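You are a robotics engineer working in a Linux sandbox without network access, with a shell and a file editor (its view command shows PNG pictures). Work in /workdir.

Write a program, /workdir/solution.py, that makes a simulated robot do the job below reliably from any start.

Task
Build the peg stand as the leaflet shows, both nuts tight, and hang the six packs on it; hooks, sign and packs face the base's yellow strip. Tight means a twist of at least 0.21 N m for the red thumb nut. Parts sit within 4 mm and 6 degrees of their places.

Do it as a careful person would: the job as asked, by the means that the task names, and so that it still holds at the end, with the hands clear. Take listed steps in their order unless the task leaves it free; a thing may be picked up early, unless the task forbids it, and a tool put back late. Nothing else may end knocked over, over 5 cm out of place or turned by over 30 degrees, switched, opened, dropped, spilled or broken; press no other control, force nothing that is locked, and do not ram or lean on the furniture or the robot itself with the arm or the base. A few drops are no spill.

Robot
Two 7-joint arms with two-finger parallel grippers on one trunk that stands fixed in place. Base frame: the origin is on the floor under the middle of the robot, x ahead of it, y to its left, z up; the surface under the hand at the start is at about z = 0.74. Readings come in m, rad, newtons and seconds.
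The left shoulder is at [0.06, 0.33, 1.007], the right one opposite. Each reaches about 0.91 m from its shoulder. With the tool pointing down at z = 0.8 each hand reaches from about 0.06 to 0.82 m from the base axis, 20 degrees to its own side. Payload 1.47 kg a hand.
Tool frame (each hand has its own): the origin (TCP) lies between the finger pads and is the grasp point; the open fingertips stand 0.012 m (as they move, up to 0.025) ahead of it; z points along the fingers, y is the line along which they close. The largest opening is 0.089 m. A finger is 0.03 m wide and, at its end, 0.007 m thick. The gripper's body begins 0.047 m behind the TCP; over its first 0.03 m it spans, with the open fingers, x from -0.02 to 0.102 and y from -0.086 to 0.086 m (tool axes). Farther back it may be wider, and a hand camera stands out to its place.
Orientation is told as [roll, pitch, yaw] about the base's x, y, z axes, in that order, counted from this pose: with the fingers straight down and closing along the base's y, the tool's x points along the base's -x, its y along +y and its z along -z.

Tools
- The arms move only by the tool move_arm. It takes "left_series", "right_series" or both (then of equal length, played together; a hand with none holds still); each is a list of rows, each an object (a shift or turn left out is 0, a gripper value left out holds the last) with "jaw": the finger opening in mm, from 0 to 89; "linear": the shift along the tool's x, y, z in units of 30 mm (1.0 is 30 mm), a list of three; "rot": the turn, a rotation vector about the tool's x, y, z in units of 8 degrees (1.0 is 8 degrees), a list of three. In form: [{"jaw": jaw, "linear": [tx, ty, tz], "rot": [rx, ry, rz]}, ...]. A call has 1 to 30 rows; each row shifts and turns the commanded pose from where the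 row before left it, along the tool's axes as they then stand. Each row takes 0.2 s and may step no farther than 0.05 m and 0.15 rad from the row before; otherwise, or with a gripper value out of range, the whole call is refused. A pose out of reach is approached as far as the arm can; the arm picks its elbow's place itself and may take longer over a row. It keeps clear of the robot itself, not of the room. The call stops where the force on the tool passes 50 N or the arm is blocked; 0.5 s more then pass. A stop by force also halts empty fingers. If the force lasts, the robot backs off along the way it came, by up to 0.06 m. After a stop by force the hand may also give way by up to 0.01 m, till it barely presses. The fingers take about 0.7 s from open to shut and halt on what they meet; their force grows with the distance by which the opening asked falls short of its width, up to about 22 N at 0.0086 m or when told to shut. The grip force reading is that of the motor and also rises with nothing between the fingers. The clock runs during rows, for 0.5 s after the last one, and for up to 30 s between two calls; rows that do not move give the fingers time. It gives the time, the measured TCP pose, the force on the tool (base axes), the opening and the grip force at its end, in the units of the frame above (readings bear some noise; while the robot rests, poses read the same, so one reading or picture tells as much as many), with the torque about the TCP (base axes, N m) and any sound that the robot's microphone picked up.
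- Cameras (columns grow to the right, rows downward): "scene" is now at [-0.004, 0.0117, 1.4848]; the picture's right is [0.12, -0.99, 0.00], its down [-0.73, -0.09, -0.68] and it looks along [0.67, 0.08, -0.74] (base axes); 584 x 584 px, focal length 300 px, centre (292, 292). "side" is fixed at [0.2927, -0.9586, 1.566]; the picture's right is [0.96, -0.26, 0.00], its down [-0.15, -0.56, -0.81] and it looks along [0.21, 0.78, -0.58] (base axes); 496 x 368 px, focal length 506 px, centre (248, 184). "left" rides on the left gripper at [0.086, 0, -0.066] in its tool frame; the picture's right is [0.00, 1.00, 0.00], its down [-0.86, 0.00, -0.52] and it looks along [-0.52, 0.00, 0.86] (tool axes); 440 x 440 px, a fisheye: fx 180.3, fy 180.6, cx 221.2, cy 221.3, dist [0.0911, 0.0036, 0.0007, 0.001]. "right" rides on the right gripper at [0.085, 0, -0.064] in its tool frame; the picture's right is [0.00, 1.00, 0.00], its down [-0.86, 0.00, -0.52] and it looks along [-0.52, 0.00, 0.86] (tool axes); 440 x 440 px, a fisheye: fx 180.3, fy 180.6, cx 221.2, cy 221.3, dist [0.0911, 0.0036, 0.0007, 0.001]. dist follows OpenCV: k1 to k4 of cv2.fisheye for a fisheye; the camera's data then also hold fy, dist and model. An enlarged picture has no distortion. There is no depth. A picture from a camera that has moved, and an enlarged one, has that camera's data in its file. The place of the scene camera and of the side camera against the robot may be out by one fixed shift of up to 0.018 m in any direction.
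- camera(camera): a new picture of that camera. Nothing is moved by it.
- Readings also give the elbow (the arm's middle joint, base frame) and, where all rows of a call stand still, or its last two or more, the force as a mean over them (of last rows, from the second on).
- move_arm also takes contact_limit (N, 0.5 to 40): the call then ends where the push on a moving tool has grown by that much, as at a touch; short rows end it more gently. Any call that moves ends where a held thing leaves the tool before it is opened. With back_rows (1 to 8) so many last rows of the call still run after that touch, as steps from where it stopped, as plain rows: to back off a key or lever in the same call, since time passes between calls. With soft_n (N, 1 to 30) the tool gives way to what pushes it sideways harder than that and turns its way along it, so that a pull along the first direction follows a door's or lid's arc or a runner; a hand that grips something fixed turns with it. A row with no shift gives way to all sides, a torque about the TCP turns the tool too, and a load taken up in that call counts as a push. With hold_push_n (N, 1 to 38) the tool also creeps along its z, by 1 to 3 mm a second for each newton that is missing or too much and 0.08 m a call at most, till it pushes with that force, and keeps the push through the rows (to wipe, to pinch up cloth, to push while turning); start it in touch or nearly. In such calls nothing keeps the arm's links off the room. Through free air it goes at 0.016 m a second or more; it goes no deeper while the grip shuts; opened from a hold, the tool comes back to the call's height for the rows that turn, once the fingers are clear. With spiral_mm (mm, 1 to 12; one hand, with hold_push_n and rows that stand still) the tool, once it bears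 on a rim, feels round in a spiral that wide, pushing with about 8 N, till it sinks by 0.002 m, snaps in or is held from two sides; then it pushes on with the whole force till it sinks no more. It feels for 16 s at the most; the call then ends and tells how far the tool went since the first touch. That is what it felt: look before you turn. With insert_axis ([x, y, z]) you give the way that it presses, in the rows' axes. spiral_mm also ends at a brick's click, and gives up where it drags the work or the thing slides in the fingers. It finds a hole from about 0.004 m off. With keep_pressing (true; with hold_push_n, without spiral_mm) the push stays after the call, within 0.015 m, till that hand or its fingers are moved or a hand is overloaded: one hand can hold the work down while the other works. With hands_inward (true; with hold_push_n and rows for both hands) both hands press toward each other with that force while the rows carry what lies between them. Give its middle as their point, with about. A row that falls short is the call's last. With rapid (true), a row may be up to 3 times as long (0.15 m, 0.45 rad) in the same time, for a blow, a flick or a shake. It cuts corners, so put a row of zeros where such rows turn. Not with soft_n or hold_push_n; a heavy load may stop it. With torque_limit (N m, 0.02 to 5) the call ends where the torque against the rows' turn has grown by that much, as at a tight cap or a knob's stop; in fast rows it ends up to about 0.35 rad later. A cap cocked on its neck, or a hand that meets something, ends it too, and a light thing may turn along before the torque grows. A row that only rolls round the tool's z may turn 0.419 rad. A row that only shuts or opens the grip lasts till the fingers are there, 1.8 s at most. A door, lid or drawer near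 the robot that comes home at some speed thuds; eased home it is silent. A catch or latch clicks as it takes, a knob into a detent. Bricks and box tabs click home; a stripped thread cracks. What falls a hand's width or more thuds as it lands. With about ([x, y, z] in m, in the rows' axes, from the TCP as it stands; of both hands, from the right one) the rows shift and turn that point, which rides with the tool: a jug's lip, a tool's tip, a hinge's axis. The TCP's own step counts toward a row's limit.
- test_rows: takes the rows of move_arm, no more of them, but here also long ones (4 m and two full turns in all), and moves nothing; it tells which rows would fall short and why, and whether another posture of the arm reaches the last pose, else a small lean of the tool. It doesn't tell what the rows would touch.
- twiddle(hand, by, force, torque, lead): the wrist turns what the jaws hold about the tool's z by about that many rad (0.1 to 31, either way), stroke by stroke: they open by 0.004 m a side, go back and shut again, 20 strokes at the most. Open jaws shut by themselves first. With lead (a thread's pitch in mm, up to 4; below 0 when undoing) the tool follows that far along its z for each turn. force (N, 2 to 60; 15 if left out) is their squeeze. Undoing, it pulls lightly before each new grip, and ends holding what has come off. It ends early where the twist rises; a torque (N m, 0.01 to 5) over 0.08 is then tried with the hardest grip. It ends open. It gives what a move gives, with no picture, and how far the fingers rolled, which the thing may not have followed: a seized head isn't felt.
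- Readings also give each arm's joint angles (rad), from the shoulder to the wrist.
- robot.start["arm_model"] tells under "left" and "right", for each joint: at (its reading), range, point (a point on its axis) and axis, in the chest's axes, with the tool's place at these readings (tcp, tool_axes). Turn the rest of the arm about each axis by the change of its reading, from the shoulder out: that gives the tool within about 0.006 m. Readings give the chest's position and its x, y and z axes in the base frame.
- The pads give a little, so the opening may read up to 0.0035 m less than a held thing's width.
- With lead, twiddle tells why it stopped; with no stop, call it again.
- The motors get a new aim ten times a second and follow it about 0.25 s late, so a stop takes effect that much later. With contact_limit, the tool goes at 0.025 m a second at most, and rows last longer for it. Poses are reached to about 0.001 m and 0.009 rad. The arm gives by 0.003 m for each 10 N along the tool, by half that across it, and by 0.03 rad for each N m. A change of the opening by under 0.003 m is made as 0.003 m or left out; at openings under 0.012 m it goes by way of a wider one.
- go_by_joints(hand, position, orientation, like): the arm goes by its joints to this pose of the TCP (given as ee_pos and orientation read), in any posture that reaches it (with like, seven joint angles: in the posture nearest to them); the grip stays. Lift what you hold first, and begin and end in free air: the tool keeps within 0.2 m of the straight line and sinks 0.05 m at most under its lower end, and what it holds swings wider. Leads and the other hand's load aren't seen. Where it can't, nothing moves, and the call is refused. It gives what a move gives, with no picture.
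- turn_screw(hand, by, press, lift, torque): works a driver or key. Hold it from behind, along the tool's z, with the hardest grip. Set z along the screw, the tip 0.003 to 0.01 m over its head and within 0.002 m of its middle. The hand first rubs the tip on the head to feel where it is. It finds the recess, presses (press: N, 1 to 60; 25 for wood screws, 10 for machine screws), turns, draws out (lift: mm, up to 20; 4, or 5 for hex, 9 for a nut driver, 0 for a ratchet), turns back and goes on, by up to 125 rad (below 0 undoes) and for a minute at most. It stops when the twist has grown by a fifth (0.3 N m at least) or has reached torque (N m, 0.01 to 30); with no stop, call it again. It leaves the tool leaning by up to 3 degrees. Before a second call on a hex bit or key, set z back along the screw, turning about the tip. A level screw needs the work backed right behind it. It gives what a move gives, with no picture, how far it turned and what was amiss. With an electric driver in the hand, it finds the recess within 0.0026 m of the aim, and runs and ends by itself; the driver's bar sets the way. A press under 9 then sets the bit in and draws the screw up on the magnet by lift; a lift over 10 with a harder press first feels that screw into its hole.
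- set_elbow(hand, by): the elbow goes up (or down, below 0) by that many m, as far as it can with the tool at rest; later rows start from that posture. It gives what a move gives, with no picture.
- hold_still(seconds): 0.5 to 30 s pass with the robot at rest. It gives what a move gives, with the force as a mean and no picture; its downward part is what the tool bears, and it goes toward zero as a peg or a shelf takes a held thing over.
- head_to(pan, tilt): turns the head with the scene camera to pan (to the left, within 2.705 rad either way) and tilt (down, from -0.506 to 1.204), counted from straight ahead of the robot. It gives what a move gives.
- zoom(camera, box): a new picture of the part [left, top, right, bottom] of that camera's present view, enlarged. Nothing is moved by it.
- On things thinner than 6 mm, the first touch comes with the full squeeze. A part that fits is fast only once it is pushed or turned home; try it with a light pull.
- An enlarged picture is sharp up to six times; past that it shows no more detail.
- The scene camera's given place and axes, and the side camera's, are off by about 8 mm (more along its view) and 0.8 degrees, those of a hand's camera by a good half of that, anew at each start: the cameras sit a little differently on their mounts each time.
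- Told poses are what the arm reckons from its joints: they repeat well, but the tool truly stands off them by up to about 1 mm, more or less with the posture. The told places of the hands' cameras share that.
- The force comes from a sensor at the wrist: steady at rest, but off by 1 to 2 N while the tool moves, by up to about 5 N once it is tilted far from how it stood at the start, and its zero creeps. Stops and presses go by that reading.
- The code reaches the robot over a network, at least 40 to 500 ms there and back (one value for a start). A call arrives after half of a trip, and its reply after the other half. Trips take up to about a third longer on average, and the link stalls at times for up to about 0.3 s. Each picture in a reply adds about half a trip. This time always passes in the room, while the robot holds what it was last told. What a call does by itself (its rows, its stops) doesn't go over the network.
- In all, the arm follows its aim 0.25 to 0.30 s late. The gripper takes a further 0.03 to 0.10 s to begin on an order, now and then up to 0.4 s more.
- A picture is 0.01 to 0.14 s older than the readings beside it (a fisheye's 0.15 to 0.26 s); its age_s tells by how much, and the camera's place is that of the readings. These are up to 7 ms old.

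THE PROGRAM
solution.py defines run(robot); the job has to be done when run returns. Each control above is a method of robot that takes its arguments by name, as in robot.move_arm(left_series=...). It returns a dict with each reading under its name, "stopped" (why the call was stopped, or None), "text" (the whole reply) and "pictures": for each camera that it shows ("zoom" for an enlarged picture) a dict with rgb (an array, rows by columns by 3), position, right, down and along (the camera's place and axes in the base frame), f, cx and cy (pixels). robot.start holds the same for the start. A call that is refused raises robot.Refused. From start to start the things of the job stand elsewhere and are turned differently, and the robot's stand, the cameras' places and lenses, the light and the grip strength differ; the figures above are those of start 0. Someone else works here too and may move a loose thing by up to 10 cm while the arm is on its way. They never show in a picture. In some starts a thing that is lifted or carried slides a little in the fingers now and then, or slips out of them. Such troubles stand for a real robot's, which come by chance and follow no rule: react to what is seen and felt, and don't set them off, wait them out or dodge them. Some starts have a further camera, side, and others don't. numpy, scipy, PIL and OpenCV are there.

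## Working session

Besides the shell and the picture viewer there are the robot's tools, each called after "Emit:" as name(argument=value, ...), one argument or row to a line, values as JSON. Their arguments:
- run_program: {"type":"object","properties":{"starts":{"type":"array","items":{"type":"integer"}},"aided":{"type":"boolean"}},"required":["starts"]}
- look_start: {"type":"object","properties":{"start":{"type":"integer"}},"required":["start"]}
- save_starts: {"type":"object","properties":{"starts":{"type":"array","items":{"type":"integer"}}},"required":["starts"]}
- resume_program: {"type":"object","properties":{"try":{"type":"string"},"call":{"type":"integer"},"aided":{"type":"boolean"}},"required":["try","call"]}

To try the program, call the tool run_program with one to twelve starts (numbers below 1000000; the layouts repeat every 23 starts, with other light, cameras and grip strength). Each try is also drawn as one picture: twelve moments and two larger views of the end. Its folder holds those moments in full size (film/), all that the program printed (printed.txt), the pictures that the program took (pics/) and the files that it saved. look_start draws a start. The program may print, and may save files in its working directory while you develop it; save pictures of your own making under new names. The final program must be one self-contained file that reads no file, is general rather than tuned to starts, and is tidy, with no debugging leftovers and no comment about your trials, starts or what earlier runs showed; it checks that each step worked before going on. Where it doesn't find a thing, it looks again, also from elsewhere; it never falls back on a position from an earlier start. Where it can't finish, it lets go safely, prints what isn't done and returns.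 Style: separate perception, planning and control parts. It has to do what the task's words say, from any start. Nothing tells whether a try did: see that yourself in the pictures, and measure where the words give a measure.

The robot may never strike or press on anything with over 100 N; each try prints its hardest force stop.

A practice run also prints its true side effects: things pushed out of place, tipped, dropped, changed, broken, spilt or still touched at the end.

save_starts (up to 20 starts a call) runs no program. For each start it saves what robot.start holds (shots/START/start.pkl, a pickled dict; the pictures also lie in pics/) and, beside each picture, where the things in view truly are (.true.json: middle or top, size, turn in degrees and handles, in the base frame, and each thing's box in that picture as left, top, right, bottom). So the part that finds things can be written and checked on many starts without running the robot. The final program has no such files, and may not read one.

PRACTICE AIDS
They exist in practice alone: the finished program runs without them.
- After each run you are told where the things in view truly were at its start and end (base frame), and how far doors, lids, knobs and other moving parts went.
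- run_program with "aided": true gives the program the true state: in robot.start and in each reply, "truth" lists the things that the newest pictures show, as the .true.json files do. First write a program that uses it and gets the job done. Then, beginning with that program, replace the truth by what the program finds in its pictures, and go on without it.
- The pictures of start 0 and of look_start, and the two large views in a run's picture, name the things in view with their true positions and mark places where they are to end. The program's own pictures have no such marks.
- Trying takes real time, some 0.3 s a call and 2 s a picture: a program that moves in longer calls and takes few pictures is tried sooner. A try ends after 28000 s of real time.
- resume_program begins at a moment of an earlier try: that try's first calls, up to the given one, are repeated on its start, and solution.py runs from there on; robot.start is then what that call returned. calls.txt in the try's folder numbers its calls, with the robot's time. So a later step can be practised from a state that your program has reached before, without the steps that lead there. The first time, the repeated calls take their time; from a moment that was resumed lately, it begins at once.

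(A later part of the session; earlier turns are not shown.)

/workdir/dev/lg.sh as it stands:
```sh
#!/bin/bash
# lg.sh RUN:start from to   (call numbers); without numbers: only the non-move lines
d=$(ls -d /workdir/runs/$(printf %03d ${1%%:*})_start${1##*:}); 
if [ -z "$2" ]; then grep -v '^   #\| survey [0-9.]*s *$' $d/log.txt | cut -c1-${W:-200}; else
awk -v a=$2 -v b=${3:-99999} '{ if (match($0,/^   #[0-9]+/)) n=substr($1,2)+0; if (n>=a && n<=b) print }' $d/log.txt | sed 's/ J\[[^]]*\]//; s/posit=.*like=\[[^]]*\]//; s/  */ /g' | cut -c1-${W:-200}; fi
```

```bash
cd /workdir; cat dev/spy.py; for s in 346 360 364 365 366 367; do echo == $s; grep -E "MISHAP|BUG|NUDGE|DRAG|OFF|slipped|stopped|little off|Not done|built|thud|left the" runs/027_start$s/log.txt | cut -c1-220; done
```

```text
# ===== dev only =====
import sys, pickle, time, traceback
np.set_printoptions(precision=1, suppress=True, linewidth=200)
_NAME = {'peg stand base': 'base', 'cross bar': 'bar', 'header sign': 'sign', 'red thumb nut': 'nut', 'white post': 'post', 'peg hook': 'hook'}
def _key(shape): return shape.colour if shape.kind == 'pack' else shape.kind
def _show(p): return '%s y%.0f l%.0f' % ((p[:3, 3] * 1000).round(1), yaw_of(p) / DEG, lean_of(p) / DEG)
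def _tool(p): s = stance_of(p); return '%s y%.0f t%.0f' % ((p[:3, 3] * 1000).round(1), s[5] / DEG, np.hypot(s[3], s[4]) / DEG)
def _pack(p): return {**p, 'rgb': (cv2.imencode('.png', p['rgb'])[1])}
def snapshot(job):
    w = job.world
    return dict(bodies=[(_key(b.shape), b.pose.copy(), STEPS.index(b.slot) if b.slot else None) for b in w.bodies], clutter=np.packbits(w.clutter),
                cams={n: (c.mount, c.grey) for n, c in job.observer.cameras.items()},
                readings={k: v for k, v in job.rig.readings.items() if k not in ('pictures', 'text', 'truth')},
                held={a.name: (w.bodies.index(a.held), [g.pose is a.grip.pose for g in a.held.shape.grips].index(True), a.offset) for a in job.rig.arms if a.held in w.bodies},
                failures={a.name: list(a.failures) for a in job.rig.arms}, last={_key(sh): (b.pose, b.airborne) for sh, b in w.last_seen.items()})
def restore(job, s):
    w = job.world; w.bodies = []; w.clutter = np.unpackbits(s['clutter'])[:w.clutter.size].reshape(w.clutter.shape) if 'clutter' in s else w.clutter
    for k, p, i in s['bodies']:
        b = Body(SHAPES.get(k) or PACKS[k], p); b.slot = STEPS[i] if i else None; w.bodies.append(b)
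    for n, (m, g) in s['cams'].items(): job.observer.cameras[n].mount, job.observer.cameras[n].grey = m, g
    for k, (p, air) in s.get('last', {}).items(): b = Body(SHAPES.get(k) or PACKS[k], p); b.airborne = air; w.last_seen[b.shape] = b
    for a in job.rig.arms:
        a.held = None; a.failures = s.get('failures', {}).get(a.name, [])
        if a.name in s['held']:
            i, g, o = s['held'][a.name]; a.held = w.bodies[i]; a.grip = a.held.shape.grips[g]; a.offset = o
class Spy:
    def __init__(s, robot):
        s.r, s.start, s.Refused, s.n, s.pics, s.truth, s.job, s.clock = robot, robot.start, robot.Refused, 0, [], [], None, 0
    def __getattr__(s, name):
        def call(**kw):
            s.n += 1; r = getattr(s.r, name)(**kw); s.clock = r.get('clock', s.clock)
            if name in ('zoom', 'camera'):
                s.pics.append(_pack(list(r['pictures'].values())[-1])); t = r.get('truth') or []
                if isinstance(t, dict): t = t.get('things', [])
                s.truth = list(t) + [u for u in s.truth if all(u['name'] != v['name'] or np.linalg.norm(np.subtract(u['centre'], v['centre'])) > .01 for v in t)]
            elif name == 'test_rows':
                if any('fall short' in k for k in r): print('   #%d test_rows:' % s.n, r['text'][:230].replace('\n', ' '))
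            else:
                for h in ('left', 'right'):
                    if h + '_series' in kw or kw.get('hand') == h:
                        P = frame(r[h + '_ee_pos'], Rotation.from_euler('xyz', r[h + '_orientation']).as_matrix() @ FINGERS_DOWN); rows = kw.get(h + '_series', [])
                        o = ' '.join('%s=%s' % (k[:5], v) for k, v in kw.items() if not k.endswith(('series', 'axis', 'hand')))
                        ex = ' '.join('%s=%s' % (k[-12:], v) for k, v in r.items() if 'rolled' in k or 'since' in k or 'sound' in k or 'hear' in k)
                        print('   #%d %.0fs %s %s%s %s %s F%s w%.1f J%s %s %s' % (s.n, s.clock, h[0].upper(), len(rows) or name, ' jaw%.0f' % rows[0]['jaw'] if rows and 'jaw' in rows[0] else '', o, _tool(P), np.array(r[h + '_wrist_force']), r[h + '_grip_width'] * 1000, np.array(r[h + '_joint angles']), (r['stopped'] or '').split(';')[0].replace('stopped in ', '').replace('the force on the tool changed by as much as was asked', 'TOUCH').replace(' (%s hand)' % h, '')[:90], ex))
            return r
        return call
    def err(s, b):
        ts = [t for t in s.truth if _NAME.get(t['name'], t['name'].split()[0]) == _key(b.shape)]
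        if not ts: return ''
        t = min(ts, key=lambda t: np.linalg.norm(b.middle - t['centre'])); f = b.shape.folds
        return '%s e%s a%.0f t%.0f/%s' % (_key(b.shape), (b.middle - t['centre']) * 1000, wrap((yaw_of(b.pose) - t['yaw'] * DEG) * f) / f / DEG, lean_of(b.pose) / DEG, t['tilt'])
def spied(robot):
    sys.stdout = open('log.txt', 'w', buffering=1); spy = Spy(robot); job = spy.job = Job(spy)
    pickle.dump({**{k: v for k, v in robot.start.items() if k != 'pictures'}, 'pictures': {k: _pack(p) for k, p in robot.start.get('pictures', {}).items()}}, open('start.pkl', 'wb'))
    def describe(a):
        if isinstance(a, Arm): return ('arm', a.name)
        if isinstance(a, Shape): return ('shape', _key(a))
        if isinstance(a, Slot): return ('slot', STEPS.index(a))
        if isinstance(a, Body): return ('body', job.world.bodies.index(a)) if a in job.world.bodies else None
        if isinstance(a, View): return ('view', a.camera.name, _pack(a.picture), [(b.shape.solids, b.pose) for b in a.screens])
        if isinstance(a, list): return ('list', [describe(x) for x in a])
        return ('raw', a)
    init = View.__init__
    def keep(v, c, p, sc=()): init(v, c, p, sc); v.picture = p
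    View.__init__ = keep
    def watch(name):
        f = getattr(job.observer, name)
        def g(*args):
            rec = dict(method=name, args=[describe(a) for a in args], before=snapshot(job)); n = spy.n; spy.pics = []; spy.truth = spy.truth if name in ('calibrate', 'study') else []; t0 = time.process_time(); out = 'MISHAP'
            rec['overview'] = _pack(job.observer.overview.picture) if job.observer.overview else None
            if name in ('study', 'head_clues', 'calibrate'): rec['table'] = describe(job.observer.table)
            if name in ('study', 'head_clues'): rec['complete'] = describe(job.observer.complete_in[args[0]])
            try: out = f(*args); return out
            finally:
                rec.update(pics=spy.pics, truth=spy.truth, after=snapshot(job)); pickle.dump(rec, open('o%04d_%s.pkl' % (n, name), 'wb'))
                bs = [a for a in args if isinstance(a, Body)] + [a.held for a in args if isinstance(a, Arm) and a.held] + [job.world.mounted(a.host) for a in args if isinstance(a, Slot) and name == 'align']
                if name == 'study': bs = [job.world.bodies[-1]] if out is not False and out is not np.False_ and out != 'MISHAP' else []; out = '%s at %s: %s' % (_key(args[0]), args[1] * 1000, out)
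                if name == 'head_clues': out = '%s %s' % (_key(args[0]), [list(map(int, p * 1000)) for p in out] if out != 'MISHAP' else out)
                if name == 'seen_in' and out != 'MISHAP': o, a = job.world.misfit(out[0], args[2]); bs = [out[0]]; out = '%s m%.2f off%s/%.0f %s' % (args[2].name[:10], out[1], o * 1000, a / DEG, 'sits' if job.world.sits(out[0], args[2]) else 'OFF')
                lack = [_key(sh) for sh in [*SHAPES.values(), *PACKS.values()] if job.world.lacks(sh) > 0]
                if name in ('survey', 'calibrate'): bs = [b for b in job.world.bodies if spy.err(b) and not b.slot and min(np.linalg.norm(b.middle - t['centre']) for t in spy.truth) > .005]
                print(' o%04d %s %.1fs %s %s %s' % (n, name, time.process_time() - t0, ' '.join('slid%s/%.0f' % (1000 * twist_between(inverse(a.offset), a.grip.pose)[:3], gap(inverse(a.offset), a.grip.pose)[1] / DEG) for a in args if isinstance(a, Arm) and a.held) if isinstance(out, (np.ndarray, View)) or out is None else out, 'lack %s' % lack if lack else '', '; '.join(spy.err(b) or _key(b.shape) + _show(b.pose) for b in bs if b)))
        setattr(job.observer, name, g)
    for name in ('first_survey', 'calibrate', 'survey', 'head_clues', 'study', 'inspect', 'align', 'seen_in'):
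        if hasattr(job.observer, name): watch(name)
    shift, advance, nudge, safe, drag = job.shift, job.advance, job.handler.nudge, job.handler.make_safe, job.handler.drag_base
    def shift2(hop, slot): print(' HOP', hop.arm.name, _key(hop.part.shape), _show(hop.source), '->', _show(hop.target), hop.onto, 'grip', _tool(hop.grip.pose), 'w%.0f c%.1f' % (hop.grip.width, hop.grip.cost), 'cpu %.0f' % time.process_time()); return shift(hop, slot)
    def advance2(slot): print('== %s  #%d %.0fs cpu %.0fs' % (slot.name, spy.n, spy.clock, time.process_time())); pickle.dump(snapshot(job), open('s%04d.pkl' % spy.n, 'wb')); return advance(slot)
    def nudge2(p): print(' NUDGE', p.arm.name, _key(p.part.shape), _show(p.part.pose), _tool(p.tool), p.shift * 1000); return nudge(p)
    def drag2(d): print(' DRAG', _show(job.world.one('base').pose), '->', _show(d.target)); return drag(d)
    def safe2():
        e = sys.exc_info()[1]; print(' MISHAP #%d' % spy.n, repr(e))
        if not isinstance(e, Mishap): print('BUG', traceback.format_exc()); print('BUG', repr(e)[:100], file=sys.__stdout__)
        return safe()
    job.shift, job.advance, job.handler.nudge, job.handler.make_safe, job.handler.drag_base = shift2, advance2, nudge2, safe2, drag2
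    return spy, job
_run, _Job = run, Job
def run(robot):
    global Job
    t0 = time.time(); spy, job = spied(robot); Job = lambda robot: job
    try: experiment(spy, job) if 'experiment' in globals() else _run(spy)
    except Exception: print(traceback.format_exc()); print('CRASH', traceback.format_exc()[-300:], file=sys.__stdout__)
    finally: Job = _Job
    print('END #%d %.0fs cpu %.0fs real %.0fs' % (spy.n, spy.clock, time.process_time(), time.time() - t0))
== 346
 DRAG [679.6  14.3 740. ] y106 l0 -> [514.6 -15.7 740. ] y91 l0
 MISHAP #314 Mishap('the hook for the pink packs does not go in')
hook for the pink packs: the left hand was stopped
 MISHAP #372 Mishap('the left hand was stopped')
   #531 1158s L 17  [ 494.2  117.9 1005.7] y94 t0 F[-0.6 -0.3 -0.1] w0.0 J[ 0.4  0.   0.1  1.9 -0.   1.2 -1. ] row 16: the held thing left the tool heard=thud
right nut: the nut slipped
 MISHAP #531 Mishap('the nut slipped')
 o0649 seen_in 0.2s rear green m0.73 off[-0.4 -2.9  1.3]/2 OFF  green e[ 0.8 -0.1  0.3] a2 t0/1
   #721 1649s R 28  [627.1  34.  883.2] y167 t4 F[-0.9 -0.2 -0.6] w52.9 J[ 0.5  0.9  0.2  0.9 -0.2  1.4  0.9] row 26: the held thing left the tool 
rear blue pack: the pack slipped
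 MISHAP #721 Mishap('the pack slipped')
 o0911 inspect 0.1s MISHAP  blue e[ 1.4 -0.3  0.2] a-179 t90/90
 MISHAP #912 Mishap('the pack is not where it was')
The peg stand is built and stocked.
== 360
 DRAG [754.9   4.6 740. ] y-108 l0 -> [574.9   4.6 740. ] y-108 l0
   #115 246s L 30  [688.5 117.7 782.6] y162 t30 F[-0.4 -0.1 -0.2] w0.0 J[ 0.2  0.7  0.1  1.9 -0.4  0.1  0.3] row 24: the held thing left the tool 
   #115 246s R 30  [ 613.8 -131.2  781.7] y162 t15 F[ 0.7  1.6 -0.5] w24.3 J[ 0.3  0.5  0.1  1.9 -0.4  0.5  1. ] row 24 (left hand): the held thing left the tool 
 DRAG [650.9  -5.2 740. ] y-111 l0 -> [560.9  24.8 740. ] y-96 l0
 MISHAP #346 Mishap('the hook for the pink packs does not go in')
 o0793 seen_in 0.2s rear pink  m0.65 off[-0.9  3.1 -1.9]/0 OFF  pink e[ 3.6  0.5 -2.4] a-0 t1/1
 o0797 seen_in 0.2s front pink m0.65 off[-0.2  3.6 -1.2]/0 OFF  pink e[ 1.6  0.6 -0.7] a-0 t1/1
The peg stand is built and stocked.
== 364
 DRAG [648.8  39.6 740. ] y-98 l0 -> [603.8  39.6 740. ] y-98 l0
 o0606 seen_in 0.2s front gree m0.67 off[ 0.2 -7.   0. ]/1 OFF  green e[-0.5 -1.   0.5] a1 t0/0
 o0610 seen_in 0.2s front gree m0.63 off[-0.6 -5.7 -1.5]/0 OFF  green e[ 0.9 -0.4 -1. ] a0 t0/0
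 o0616 seen_in 0.2s front gree m0.62 off[ 0.  -7.6  0.6]/0 OFF  green e[-1.1 -0.8  1.1] a0 t0/0
 o0645 seen_in 0.2s rear pink  m0.81 off[-1.7 -6.5  2.6]/2 OFF  pink e[-1.6  1.1  2.1] a3 t0/1
 o0649 seen_in 0.2s rear pink  m0.84 off[-0.3 -5.3  0.7]/0 OFF  pink e[-0.6 -0.5  0.2] a1 t0/1
 o0653 seen_in 0.2s rear pink  m0.78 off[ 0.  -6.7  1.1]/0 OFF  pink e[-2.  -0.6  0.6] a1 t0/1
rear pink pack: it hangs a little off its place, where the fingers have no room
 o0662 seen_in 0.2s front pink m0.71 off[ 0.2 -5.6  1.2]/2 OFF  pink e[-1.4 -1.5  1.7] a0 t0/1
 o0666 seen_in 0.2s front pink m0.65 off[-0.3 -4.1 -0.5]/2 OFF  pink e[ 0.1 -1.2  0. ] a-0 t0/1
 o0672 seen_in 0.2s rear blue  m0.73 off[ 1.1 -2.8  1.3]/1 OFF  blue e[-2.5 -0.6  0.3] a1 t0/1
The peg stand is built and stocked.
== 365
 DRAG [638.1 -44.8 740. ] y-81 l0 -> [608.1 -44.8 740. ] y-96 l0
 o0580 seen_in 0.2s rear green m0.71 off[-0.3  8.1  2. ]/1 OFF  green e[0.6 0.6 1.5] a0 t0/1
 o0584 seen_in 0.2s rear green m0.69 off[0.8 4.8 3.5]/1 OFF  green e[-2.8 -0.2  3. ] a-0 t0/1
 o0588 seen_in 0.2s rear green m0.73 off[-0.1  6.8  0.6]/0 OFF  green e[-0.7  0.5  0.1] a-0 t0/1
rear green pack: it hangs a little off its place, where the fingers have no room
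 o0602 seen_in 0.2s rear pink  m0.79 off[ 1.6 -2.7  0.3]/1 OFF  pink e[-1.6 -0.4 -0.2] a-1 t0/2
The peg stand is built and stocked.
== 366
   #134 238s L 17  [487.6  36.3 910.3] y80 t0 F[-0.3  0.1  0.4] w0.0 J[ 0.1  0.3  0.5  1.9 -0.2  1.  -1. ] row 5: the held thing left the tool 
cross bar: the bar slipped
 MISHAP #134 Mishap('the bar slipped')
 o0233 seen_in 0.2s hook for t m0.70 off[ 0.2 -1.3  0.7]/5 OFF  hook e[0.7 0.5 0.2] a-0 t5/1
 o0262 seen_in 0.1s hook for t m0.78 off[-2.4 -1.4  3.1]/2 OFF  hook e[ 0.2 -0.4  2.6] a-1 t1/2
 MISHAP #326 Mishap('the hook for the green packs does not go in')
 o0671 seen_in 0.2s rear blue  m0.74 off[-0.5 -5.2 -0.1]/1 OFF  blue e[ 0.3  0.6 -0.1] a0 t0/1
 o0789 seen_in 0.2s rear green m0.69 off[-0.2  2.9  0.3]/0 OFF  green e[ 1.4  0.3 -0.2] a0 t0/2
 o0791 seen_in 0.2s front gree m0.63 off[0.1 4.  1.5]/1 OFF  green e[ 0.8 -0.6  1. ] a0 t0/3
 o0795 seen_in 0.2s rear pink  m0.84 off[ 0.7  3.4 -0.6]/1 OFF  pink e[ 3.3 -0.5 -1.1] a-0 t0/2
 o0803 seen_in 0.2s rear blue  m0.79 off[ 0.2 -3.4  1.3]/1 OFF  blue e[-1.3  0.3  0.3] a0 t0/2
The peg stand is built and stocked.
== 367
 DRAG [643.1 -30.  740. ] y-104 l0 -> [598.1 -30.  740. ] y-89 l0
 o0137 seen_in 0.1s right post m0.75 off[-1.1 -2.9 -1.3]/1 OFF  post e[-1.   0.5 -0.8] a-1 t0/0
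 o0229 seen_in 0.2s hook for t m0.81 off[-1.8 -2.3  1.9]/1 OFF  hook e[0.5 0.2 1.4] a0 t1/1
 o0441 inspect 0.1s MISHAP  nut e[-81.   42.    0.8] a-2 t0/0
 MISHAP #442 Mishap('the nut is not where it was')
 o0720 seen_in 0.2s rear green m0.74 off[0.3 4.8 1.3]/1 OFF  green e[1.  0.3 0.8] a0 t0/1
 o0738 seen_in 0.2s rear blue  m0.78 off[ 0.7 -5.9  2.2]/3 OFF  blue e[-3.   0.1  1.5] a-0 t0/1
The peg stand is built and stocked.
```

```bash
cd /workdir; cat src/e_observer.py src/g_control.py
```

```text
# How far a held thing is usually off in the fingers, and how far it may be: shift (mm) and pivot (degrees).
IN_HAND = {'post': ((0.8, 0.7), (3, 6)), 'bar': ((1.2, 1.0), (3, 1.5)), 'sign': ((1.2, 1.0), (3, 1.5)),
           'hook': ((0.4, 0.3), (3, 6)), 'nut': ((0.2, 0.5), (3, 6)), 'pack': ((0.2, 0.3), (1, 2))}
HOOK_PLAY, STUD_PLAY = play(0.8, 0, 0.5, 0.7, 0.3, 0.7), play(1.4, 1.4)
SLIDES = np.array([0, 7, 14, 21]) * MM


class Observer:
    """Takes the pictures and measures things in them."""

    def __init__(self, rig, world):
        self.rig, self.world = rig, world
        self.cameras = {name: Camera(name) for name in ('scene', 'left', 'right')}
        self.overview = self.table = None
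        self.complete_in = {}
        self.random = np.random.default_rng(0)

    def hand_view(self, arm, points, margin):
        """An enlarged picture of the points from a hand's camera, or None if they lie outside its field."""
        camera, lens = self.cameras[arm.name], arm.lens
        local = apply(inverse(arm.pose @ arm.eye @ camera.mount), np.reshape(points, (-1, 3)))
        sideways = np.linalg.norm(local[:, :2], axis=1, keepdims=True) + 1e-9
        angle = np.arctan2(sideways, local[:, 2:])
        bent = angle * np.polyval([*lens['dist'][::-1], 1], np.minimum(angle, 1.2) ** 2)
        if angle.min() > 62 * DEG:
            return None
        pixels = lens['f'] * bent * local[:, :2] / sideways + (lens['cx'], lens['cy'])
        size = lens['rgb'].shape[0]
        box = square_box(pixels, size, lens['f'] * margin / np.linalg.norm(local, axis=1).min(), 0.3 * size, 0.1 * size)
        fingers = Body(hand_shape(round(arm.width), whole=False), arm.pose)
        return View(camera, self.rig.zoom(arm.name, box), [fingers])

    def scene_view(self, point, margin):
        """An enlarged picture of a point from the head, or None if the robot hides all of it."""
        eye, screens = self.overview.pose[:3, 3], self.rig.limbs()
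        if hidden(point + 0.6 * margin * np.array([0 * EX, EX, -EX, EY, -EY]), eye, screens, 0.0).all():
            return None
        size = self.overview.size[0]
        box = square_box(self.overview.project([point]), size, self.overview.f * margin / np.linalg.norm(eye - point))
        return View(self.cameras['scene'], self.rig.zoom('scene', box), screens)

    def table_view(self):
        """The whole work area, put together from two enlarged pictures."""
        (near, far), _ = WORK_AREA
        (u, top), (_, bottom) = self.overview.project([(far, 0, TABLE_Z + 0.15), (near, 0, TABLE_Z)])
        side = min(bottom - top, self.overview.size[0] / 2.2)
        left, right = (self.rig.zoom('scene', (x, top, x + side, top + side)) for x in (u - side, u))
        rgb = np.hstack([left['rgb'], right['rgb']])
        return View(self.cameras['scene'], {**left, 'rgb': rgb}, self.rig.limbs())

    def first_survey(self):
        """Finds things roughly, while the cameras' mounts are not known yet."""
        self.world.bodies = []
        for camera in self.cameras.values():
            camera.mount = np.eye(4)
        self.overview = View(self.cameras['scene'], self.rig.picture('scene'))
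        self.table = self.table_view()
        learn_grey([self.table], grid((0.45, 0.8), (-0.25, 0.25), 0.01))
        Survey(self.world, self.table).discover()

    def calibrate(self, hand_views):
        """Learns how each camera truly sits from what they all see of the base, and finds things anew."""
        base = self.world.one('base')
        for name in ('left', 'right'):
            learn_grey([view for view in hand_views if view.camera.name == name],
                       base.position + grid((-0.3, 0.15), (-0.25, 0.25), 0.01) * (1, 1, 0))
        views, cameras = [self.table, *hand_views], list(self.cameras.values())
        for view in views:
            seen, others = base.at(base.pose), self.world.others(base)
            snap(seen, play(35, 35, yaw=3), [view], others)
            snap(seen, play(5, 5, 12, 1, 1, 1), [view], others)
            fit([seen], [play(10, 10, 10, 1, 1, 1)], [view], others, reach=(3, 2, 1, 1), view_play=play())
            view.error = inverse(view.pose) @ base.pose @ inverse(seen.pose) @ view.pose
        fit([base], [play(30, 30, yaw=3)], views, self.world.others(base), cameras, reach=(1.5, 1.5, 1, 1))
        for _ in range(2):
            self.world.bodies = [base]
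            Survey(self.world, self.table).discover()
            marks = [body for body in self.world.bodies if body.kind in ('base', 'bar', 'sign', 'board')]
            support = fit(marks, [level_play(body, 6) for body in marks], views, self.world.others(*marks), cameras,
                          reach=(3, 2, 1.2, 0.8, 0.6))
        self.complete_in = dict.fromkeys(PARTS, self.table)
        return support[0] > 0.35

    def map_clutter(self):
        Survey(self.world, self.table).map_clutter()

    def survey(self):
        self.table = self.table_view()
        Survey(self.world, self.table).update()
        self.complete_in.update({shape: self.table for shape in PARTS if not self.world.lacks(shape)})

    def head_clues(self, shape):
        """Where a missing part may be, going by the head's picture and by where it was last."""
        clues = list(itertools.islice(
            Survey(self.world, self.table).clues(shape, self.table.changes(self.complete_in[shape])), 4))
        if last := self.world.last_seen.get(shape):
            sight = self.table.pose[:3, 3] - last.middle
            clues.insert(int(last.airborne), last.middle - sight / sight[2] * np.ptp(last.corners[:, 2]) / 2)
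        return clues

    def hand_clues(self, arm, shape, point):
        view = self.hand_view(arm, point, 0.3)
        return list(itertools.islice(Survey(self.world, view).clues(shape), 2)) if view else []

    def study(self, shape, point, views):
        """Looks in several views for a part that lies anyhow near a point. Gives whether it is there."""
        changed, others = self.table.changes(self.complete_in[shape]), self.world.bodies
        last = self.world.last_seen.get(shape)
        guesses = [locate(shape, last.pose, views, others, 10, 4)[0].pose] if last else []
        body, merit = any_pose(shape, views, point, others,
                               lambda points: self.table.sample(self.table.project(points), changed), self.random, guesses)
        if merit > 0.9 * FOUND:
            self.world.bodies.append(body)
            self.world.last_seen.pop(shape, None)
        return merit > 0.9 * FOUND

    def close_views(self, arm, points, margin):
        """Pictures of each point from the hand and from the head, as far as they see it."""
        views = [view for point in points
                 for view in (self.hand_view(arm, point, margin), self.scene_view(point, margin))]
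        return [view for view in views if view]

    def inspect(self, arm, body):
        """Measures a loose thing from close by."""
        views = [self.hand_view(arm, body.corners, 0.014)]
        if body.shape.radius > 0.1:
            views.append(self.scene_view(body.middle, body.shape.radius + 0.02))
        seen, merit = locate(body.shape, body.pose, [view for view in views if view], self.world.others(body), 8, 0.5)
        if merit < 0.8 * FOUND:
            raise Mishap(f'the {body.kind} is not where it was')
        body.pose = seen.pose

    def examine(self, arm, views):
        """Finds out whether the held thing has slid in the fingers. Gives the play that it then has."""
        held = arm.held
        pads = inverse(held.pose) @ arm.pose @ mm(z=fingertip(arm.grip.width) - 6)
        downward = frame(axes=held.pose[:3, :3].T)
        (shift, pivot), (far_shift, far_pivot) = IN_HAND[held.kind]
        near = play(shift, 0.15, 0, 0.2, pivot, 0.2, pads) + play(z=shift / 2, about=downward)
        far = play(far_shift, 0.3, 0, 0.4, far_pivot, 0.4, pads) + play(z=4.5, about=downward)
        reconsider(held, near, far, views, self.world.bodies, 0.12, SLIDES)
        arm.offset = inverse(arm.pose) @ held.pose
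        return near

    def align(self, arm, slot):
        """Measures the stand and the held part together. Gives the pose in which the part belongs."""
        world, held = self.world, arm.held
        stand, others = world.rigid('base', 'post', 'bar', 'sign')
        views = self.close_views(arm, apply(world.goal(slot), slot.foci), 0.05)
        if held.kind in ('post', 'pack'):
            views.append(self.hand_view(arm, arm.pose[:3, 3], 0.035))
        in_hand = self.examine(arm, views)
        whole = [view for view in [self.scene_view(stand.middle, 0.19)] if view]
        if held.kind == 'pack':
            reconsider(stand, level_play(stand, 1.2), level_play(stand, 8), whole, others, 0.2)
            fit([held], [in_hand], views, world.others(held))
        else:
            reconsider(stand, level_play(stand, 1.2), level_play(stand, 8), views + whole, others, 0.15)
            support = fit([stand, held], [level_play(stand, 1.2), in_hand], views, [b for b in others if b is not held])
            if min(support) < 0.2:
                raise Mishap(f'the {slot.name} and its place are not to be seen together')
        arm.offset = inverse(arm.pose) @ held.pose
        world.put_base(stand.pose)
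        if slot.host.host:
            self.measure_frame(views + whole)
        if held.kind == 'nut':
            return refine(Body(STUD, world.goal(slot)), STUD_PLAY, views, [held])
        if held.kind == 'pack':
            refine(world.mounted(slot.host), HOOK_PLAY, views, world.bodies)
        return world.goal(slot)

    def measure_frame(self, views):
        """Measures the top of the stand by itself: tightening a nut can make the posts lean in their sockets."""
        top, others = self.world.rigid('bar', 'sign')
        lean = 3 if any(body.slot and body.kind == 'nut' for body in others) else 1
        self.world.put_frame(refine(top, level_play(top, lean), views, others))

    def seen_in(self, arm, part, slot):
        """The part as it is seen at its slot, and how well it matches there."""
        goal = self.world.goal(slot)
        views = self.close_views(arm, [apply(goal, part.shape.middle)], min(part.shape.radius + 0.015, 0.16))
        side, height = (1.5, 8) if part.kind == 'nut' else (6, 2)
        return locate(part.shape, goal, views, self.world.others(part), side, height)


def square_box(pixels, size, margin, largest=math.inf, border=0.0):
    """A square round the pixels that lies inside the border of a picture of this size."""
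    low, high = np.clip([pixels.min(0), pixels.max(0)], border, size - border)
    half = float(np.clip((high - low).max() / 2 + margin, size / 12, min(largest, size / 2 - border)))
    middle = np.clip((low + high) / 2, half + border, size - half - border)
    return (*(middle - half), *(middle + half))


# ---------------------------------------------------------------------------
# Control: the robot
# ---------------------------------------------------------------------------

ROW_SHIFT, ROW_TURN, ROWS_PER_CALL = 0.030, 8 * DEG, 30
FREE_STEP, CARRY_STEP, FINE_STEP, CREEP_STEP = 0.045, 0.028, 0.005, 0.002


def row_between(a, b):
    twist = twist_between(a, b)
    return {'linear': (twist[:3] / ROW_SHIFT).tolist(), 'rot': (twist[3:] / ROW_TURN).tolist()}


def rows_through(poses, step):
    """Rows that lead from the first pose through the others; poses that lie close together share a row."""
    rows, last = [], poses[0]
    for pose, following in zip(poses[1:], [*poses[2:], None]):
        if following is not None and step > FINE_STEP and np.all(np.array(gap(last, following)) < (step, 0.145)):
            continue
        distance, angle = gap(last, pose)
        count = max(1, math.ceil(distance / step), math.ceil(angle / 0.145))
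        rows += [row_between(blend(last, pose, k / count), blend(last, pose, (k + 1) / count)) for k in range(count)]
        last = pose
    return rows


class Rig:
    """The robot and its latest readings."""

    def __init__(self, robot):
        self.robot, self.readings = robot, dict(robot.start)
        self.arms = [Arm(self, 'left', 1), Arm(self, 'right', -1)]

    def call(self, control, **arguments):
        """Works a control. Gives why it stopped, or an empty text."""
        reply = getattr(self.robot, control)(**arguments)
        self.readings.update(reply)
        for arm in self.arms:
            if arm.held:
                arm.held.pose = arm.pose @ arm.offset
        return reply['stopped'] or ''

    def play(self, series, **options):
        """Plays rows, given by arm, in as many calls as they need."""
        for first in range(0, max(map(len, series.values())), ROWS_PER_CALL):
            stop = self.call('move_arm', **options, **{
                arm.name + '_series': rows[first:first + ROWS_PER_CALL] for arm, rows in series.items()})
            if stop:
                return stop
        return ''

    def picture(self, camera):
        return self.robot.camera(camera=camera)['pictures'][camera]

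    def zoom(self, camera, box):
        return self.robot.zoom(camera=camera, box=[float(edge) for edge in box])['pictures']['zoom']

    def limbs(self):
        return [body for arm in self.arms for body in arm.limbs()]


class Arm:
    """One arm with its gripper, and what it holds: the body, the grip and the body's pose in the tool frame."""

    def __init__(self, rig, name, sign):
        self.rig, self.name, self.sign = rig, name, sign
        self.held = self.grip = self.offset = None
        self.failures = []
        start = rig.readings
        self.shoulder = np.array(start['chest position']) + start['arm_model'][name]['point'][1]
        self.lens = start['pictures'][name]
        self.eye = inverse(self.pose) @ picture_pose(self.lens)

    def reading(self, name):
        return np.array(self.rig.readings[f'{self.name}_{name}'], float)

    @property
    def pose(self):
        axes = Rotation.from_euler('xyz', self.reading('orientation')).as_matrix() @ FINGERS_DOWN
        return frame(self.reading('ee_pos'), axes)

    @property
    def width(self):
        return float(np.clip(self.reading('grip_width') / MM, 0, 89))

    @property
    def joints(self):
        return self.reading('joint angles')

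    @property
    def hand(self):
        return Body(hand_shape(round(self.width)), self.pose)

    def limbs(self):
        """The hand, the forearm and the upper arm."""
        joints = [self.pose[:3, 3] - WRIST_BACK * self.pose[:3, 2], self.reading('elbow'), self.shoulder]
        bodies = [self.hand]
        for a, b in zip(joints, joints[1:]):
            x = unit(b - a)
            y = unit(np.cross(EZ + 0.01 * EX, x))
            link = block('link', (-40, np.linalg.norm(b - a) / MM + 40), (-60, 60), (-65, 65))
            bodies.append(Body(link, frame(a, np.column_stack([x, y, np.cross(x, y)]))))
        return bodies

    def move(self, *poses, step=FINE_STEP, **options):
        return self.rig.play({self: rows_through([self.pose, *poses], step)}, **options)

    def can_follow(self, poses):
        """Asks the robot whether the arm reaches all along a way."""
        picks = np.unique(np.linspace(0, len(poses) - 1, ROWS_PER_CALL + 1).round().astype(int))
        way = [self.pose] + [poses[k] for k in picks[1:]]
        reply = self.rig.robot.test_rows(**{self.name + '_series': [row_between(a, b) for a, b in zip(way, way[1:])]})
        return not any('fall short' in key for key in reply)

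    def swing_to(self, pose, like):
        """Goes by the joints to a pose, in the posture nearest to these angles, where the robot allows it."""
        orientation = Rotation.from_matrix(pose[:3, :3] @ FINGERS_DOWN).as_euler('xyz')
        with contextlib.suppress(self.rig.robot.Refused):
            self.rig.call('go_by_joints', hand=self.name, position=pose[:3, 3].tolist(),
                          orientation=orientation.tolist(), like=[float(angle) for angle in like])

    def settle(self, pose, **options):
        """Moves to a pose close by and corrects what is left over."""
        for _ in range(3):
            distance, angle = gap(self.pose, pose)
            if distance < 0.6 * MM and angle < 0.6 * DEG:
                break
            stop = self.move(pose, **options)
            if stop:
                return stop
        return ''

    def set_jaw(self, opening):
        return self.rig.play({self: [{'jaw': float(opening)}]})

    def take(self, body, grip):
        self.held, self.grip, self.offset = body, grip, inverse(grip.pose)
        body.pose = self.pose @ self.offset

    def tool_for(self, pose):
        """The tool's pose that puts the held thing into this one."""
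        return pose @ inverse(self.offset)

    def grips_well(self):
        return abs(self.width - self.grip.width) < 1.3

    def grips_anything(self):
        return self.width > self.grip.squeeze + 1.3

    def let_go(self):
        self.set_jaw(self.grip.opening)
        self.held = None

    def feel_in(self, push, radius):
        """Presses down and feels round for the hole."""
        down = self.pose[:3, :3].T @ -EZ
        return self.rig.play({self: [{}] * 6}, hold_push_n=push, spiral_mm=radius, insert_axis=down.tolist())
```

```bash
cd /workdir; cat dev/errs.py; python3 dev/errs.py 027; W=190 dev/lg.sh 027:364 540 680
```

```text
import sys,glob,re,collections,numpy as np
d=collections.defaultdict(list)
for f in glob.glob('/workdir/runs/%03d_*/log.txt'%int(sys.argv[1])):
    for l in open(f):
        m=re.match(r' o\d+ (inspect|align|confirm)',l)
        if m:
            for i,(k,e,a) in enumerate(re.findall(r'(\w+) e\[([^]]*)\] a(-?\d+)',l)):
                d[m.group(1)+('-host' if i else ''),'pack' if k in('green','pink','blue') else k].append([*map(float,e.split()),float(a)])
np.set_printoptions(precision=1,suppress=True)
for k,v in sorted(d.items()): v=np.array(v); print(k,len(v),'med',np.median(v,0),'max',np.abs(v).max(0))
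('align', 'bar') 6 med [0.3 0.  0.4 0. ] max [0.8 1.  1.1 1. ]
('align', 'hook') 31 med [ 0.3 -0.1  0.8  0. ] max [1.7 5.5 7.2 1. ]
('align', 'nut') 13 med [ 0.4 -0.3  0.5 -1. ] max [ 1.1  5.   2.9 11. ]
('align', 'pack') 36 med [0.6 0.2 0.1 0. ] max [3.1 1.2 1.9 1. ]
('align', 'post') 13 med [-0.5  0.   0.2  0. ] max [1.1 1.1 1.8 1. ]
('align', 'sign') 6 med [-0.1  0.1  0.5  0. ] max [1.3 1.4 0.9 1. ]
('align-host', 'bar') 37 med [ 0.4 -0.2  0.   0. ] max [ 2.   1.7 30.   1. ]
('align-host', 'base') 19 med [ 0.2 -0.2  0.   0. ] max [1.7 2.  0.  1. ]
('align-host', 'hook') 36 med [ 0.5 -0.5 -0.3  0. ] max [6.7 4.  1.1 1. ]
('align-host', 'sign') 13 med [ 0.3 -0.1  0.5  0. ] max [1.4 1.6 0.5 1. ]
('inspect', 'bar') 9 med [0.4 0.4 0.2 0. ] max [3.9 2.9 3.3 0. ]
('inspect', 'base') 12 med [-0.1 -0.2  0.1  0. ] max [0.6 0.7 0.7 1. ]
('inspect', 'hook') 25 med [ 0.  -0.7  0.3  0. ] max [2.2 2.6 2.6 3. ]
('inspect', 'nut') 22 med [-0.1 -0.2  0.6 -0.5] max [81.  42.   3.4 11. ]
('inspect', 'pack') 43 med [ 1.1 -0.2  0.1  0. ] max [  2.6   3.5   1.5 179. ]
('inspect', 'post') 13 med [-1.6  0.   0.2  0. ] max [2.2 1.1 0.7 1. ]
('inspect', 'sign') 8 med [0.  0.1 0.5 0. ] max [1.7 2.  1.6 1. ]ls: cannot access '/workdir/runs/023_start364': No such file or directory
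awk: fatal: cannot open file `/log.txt' for reading: No such file or directory
```

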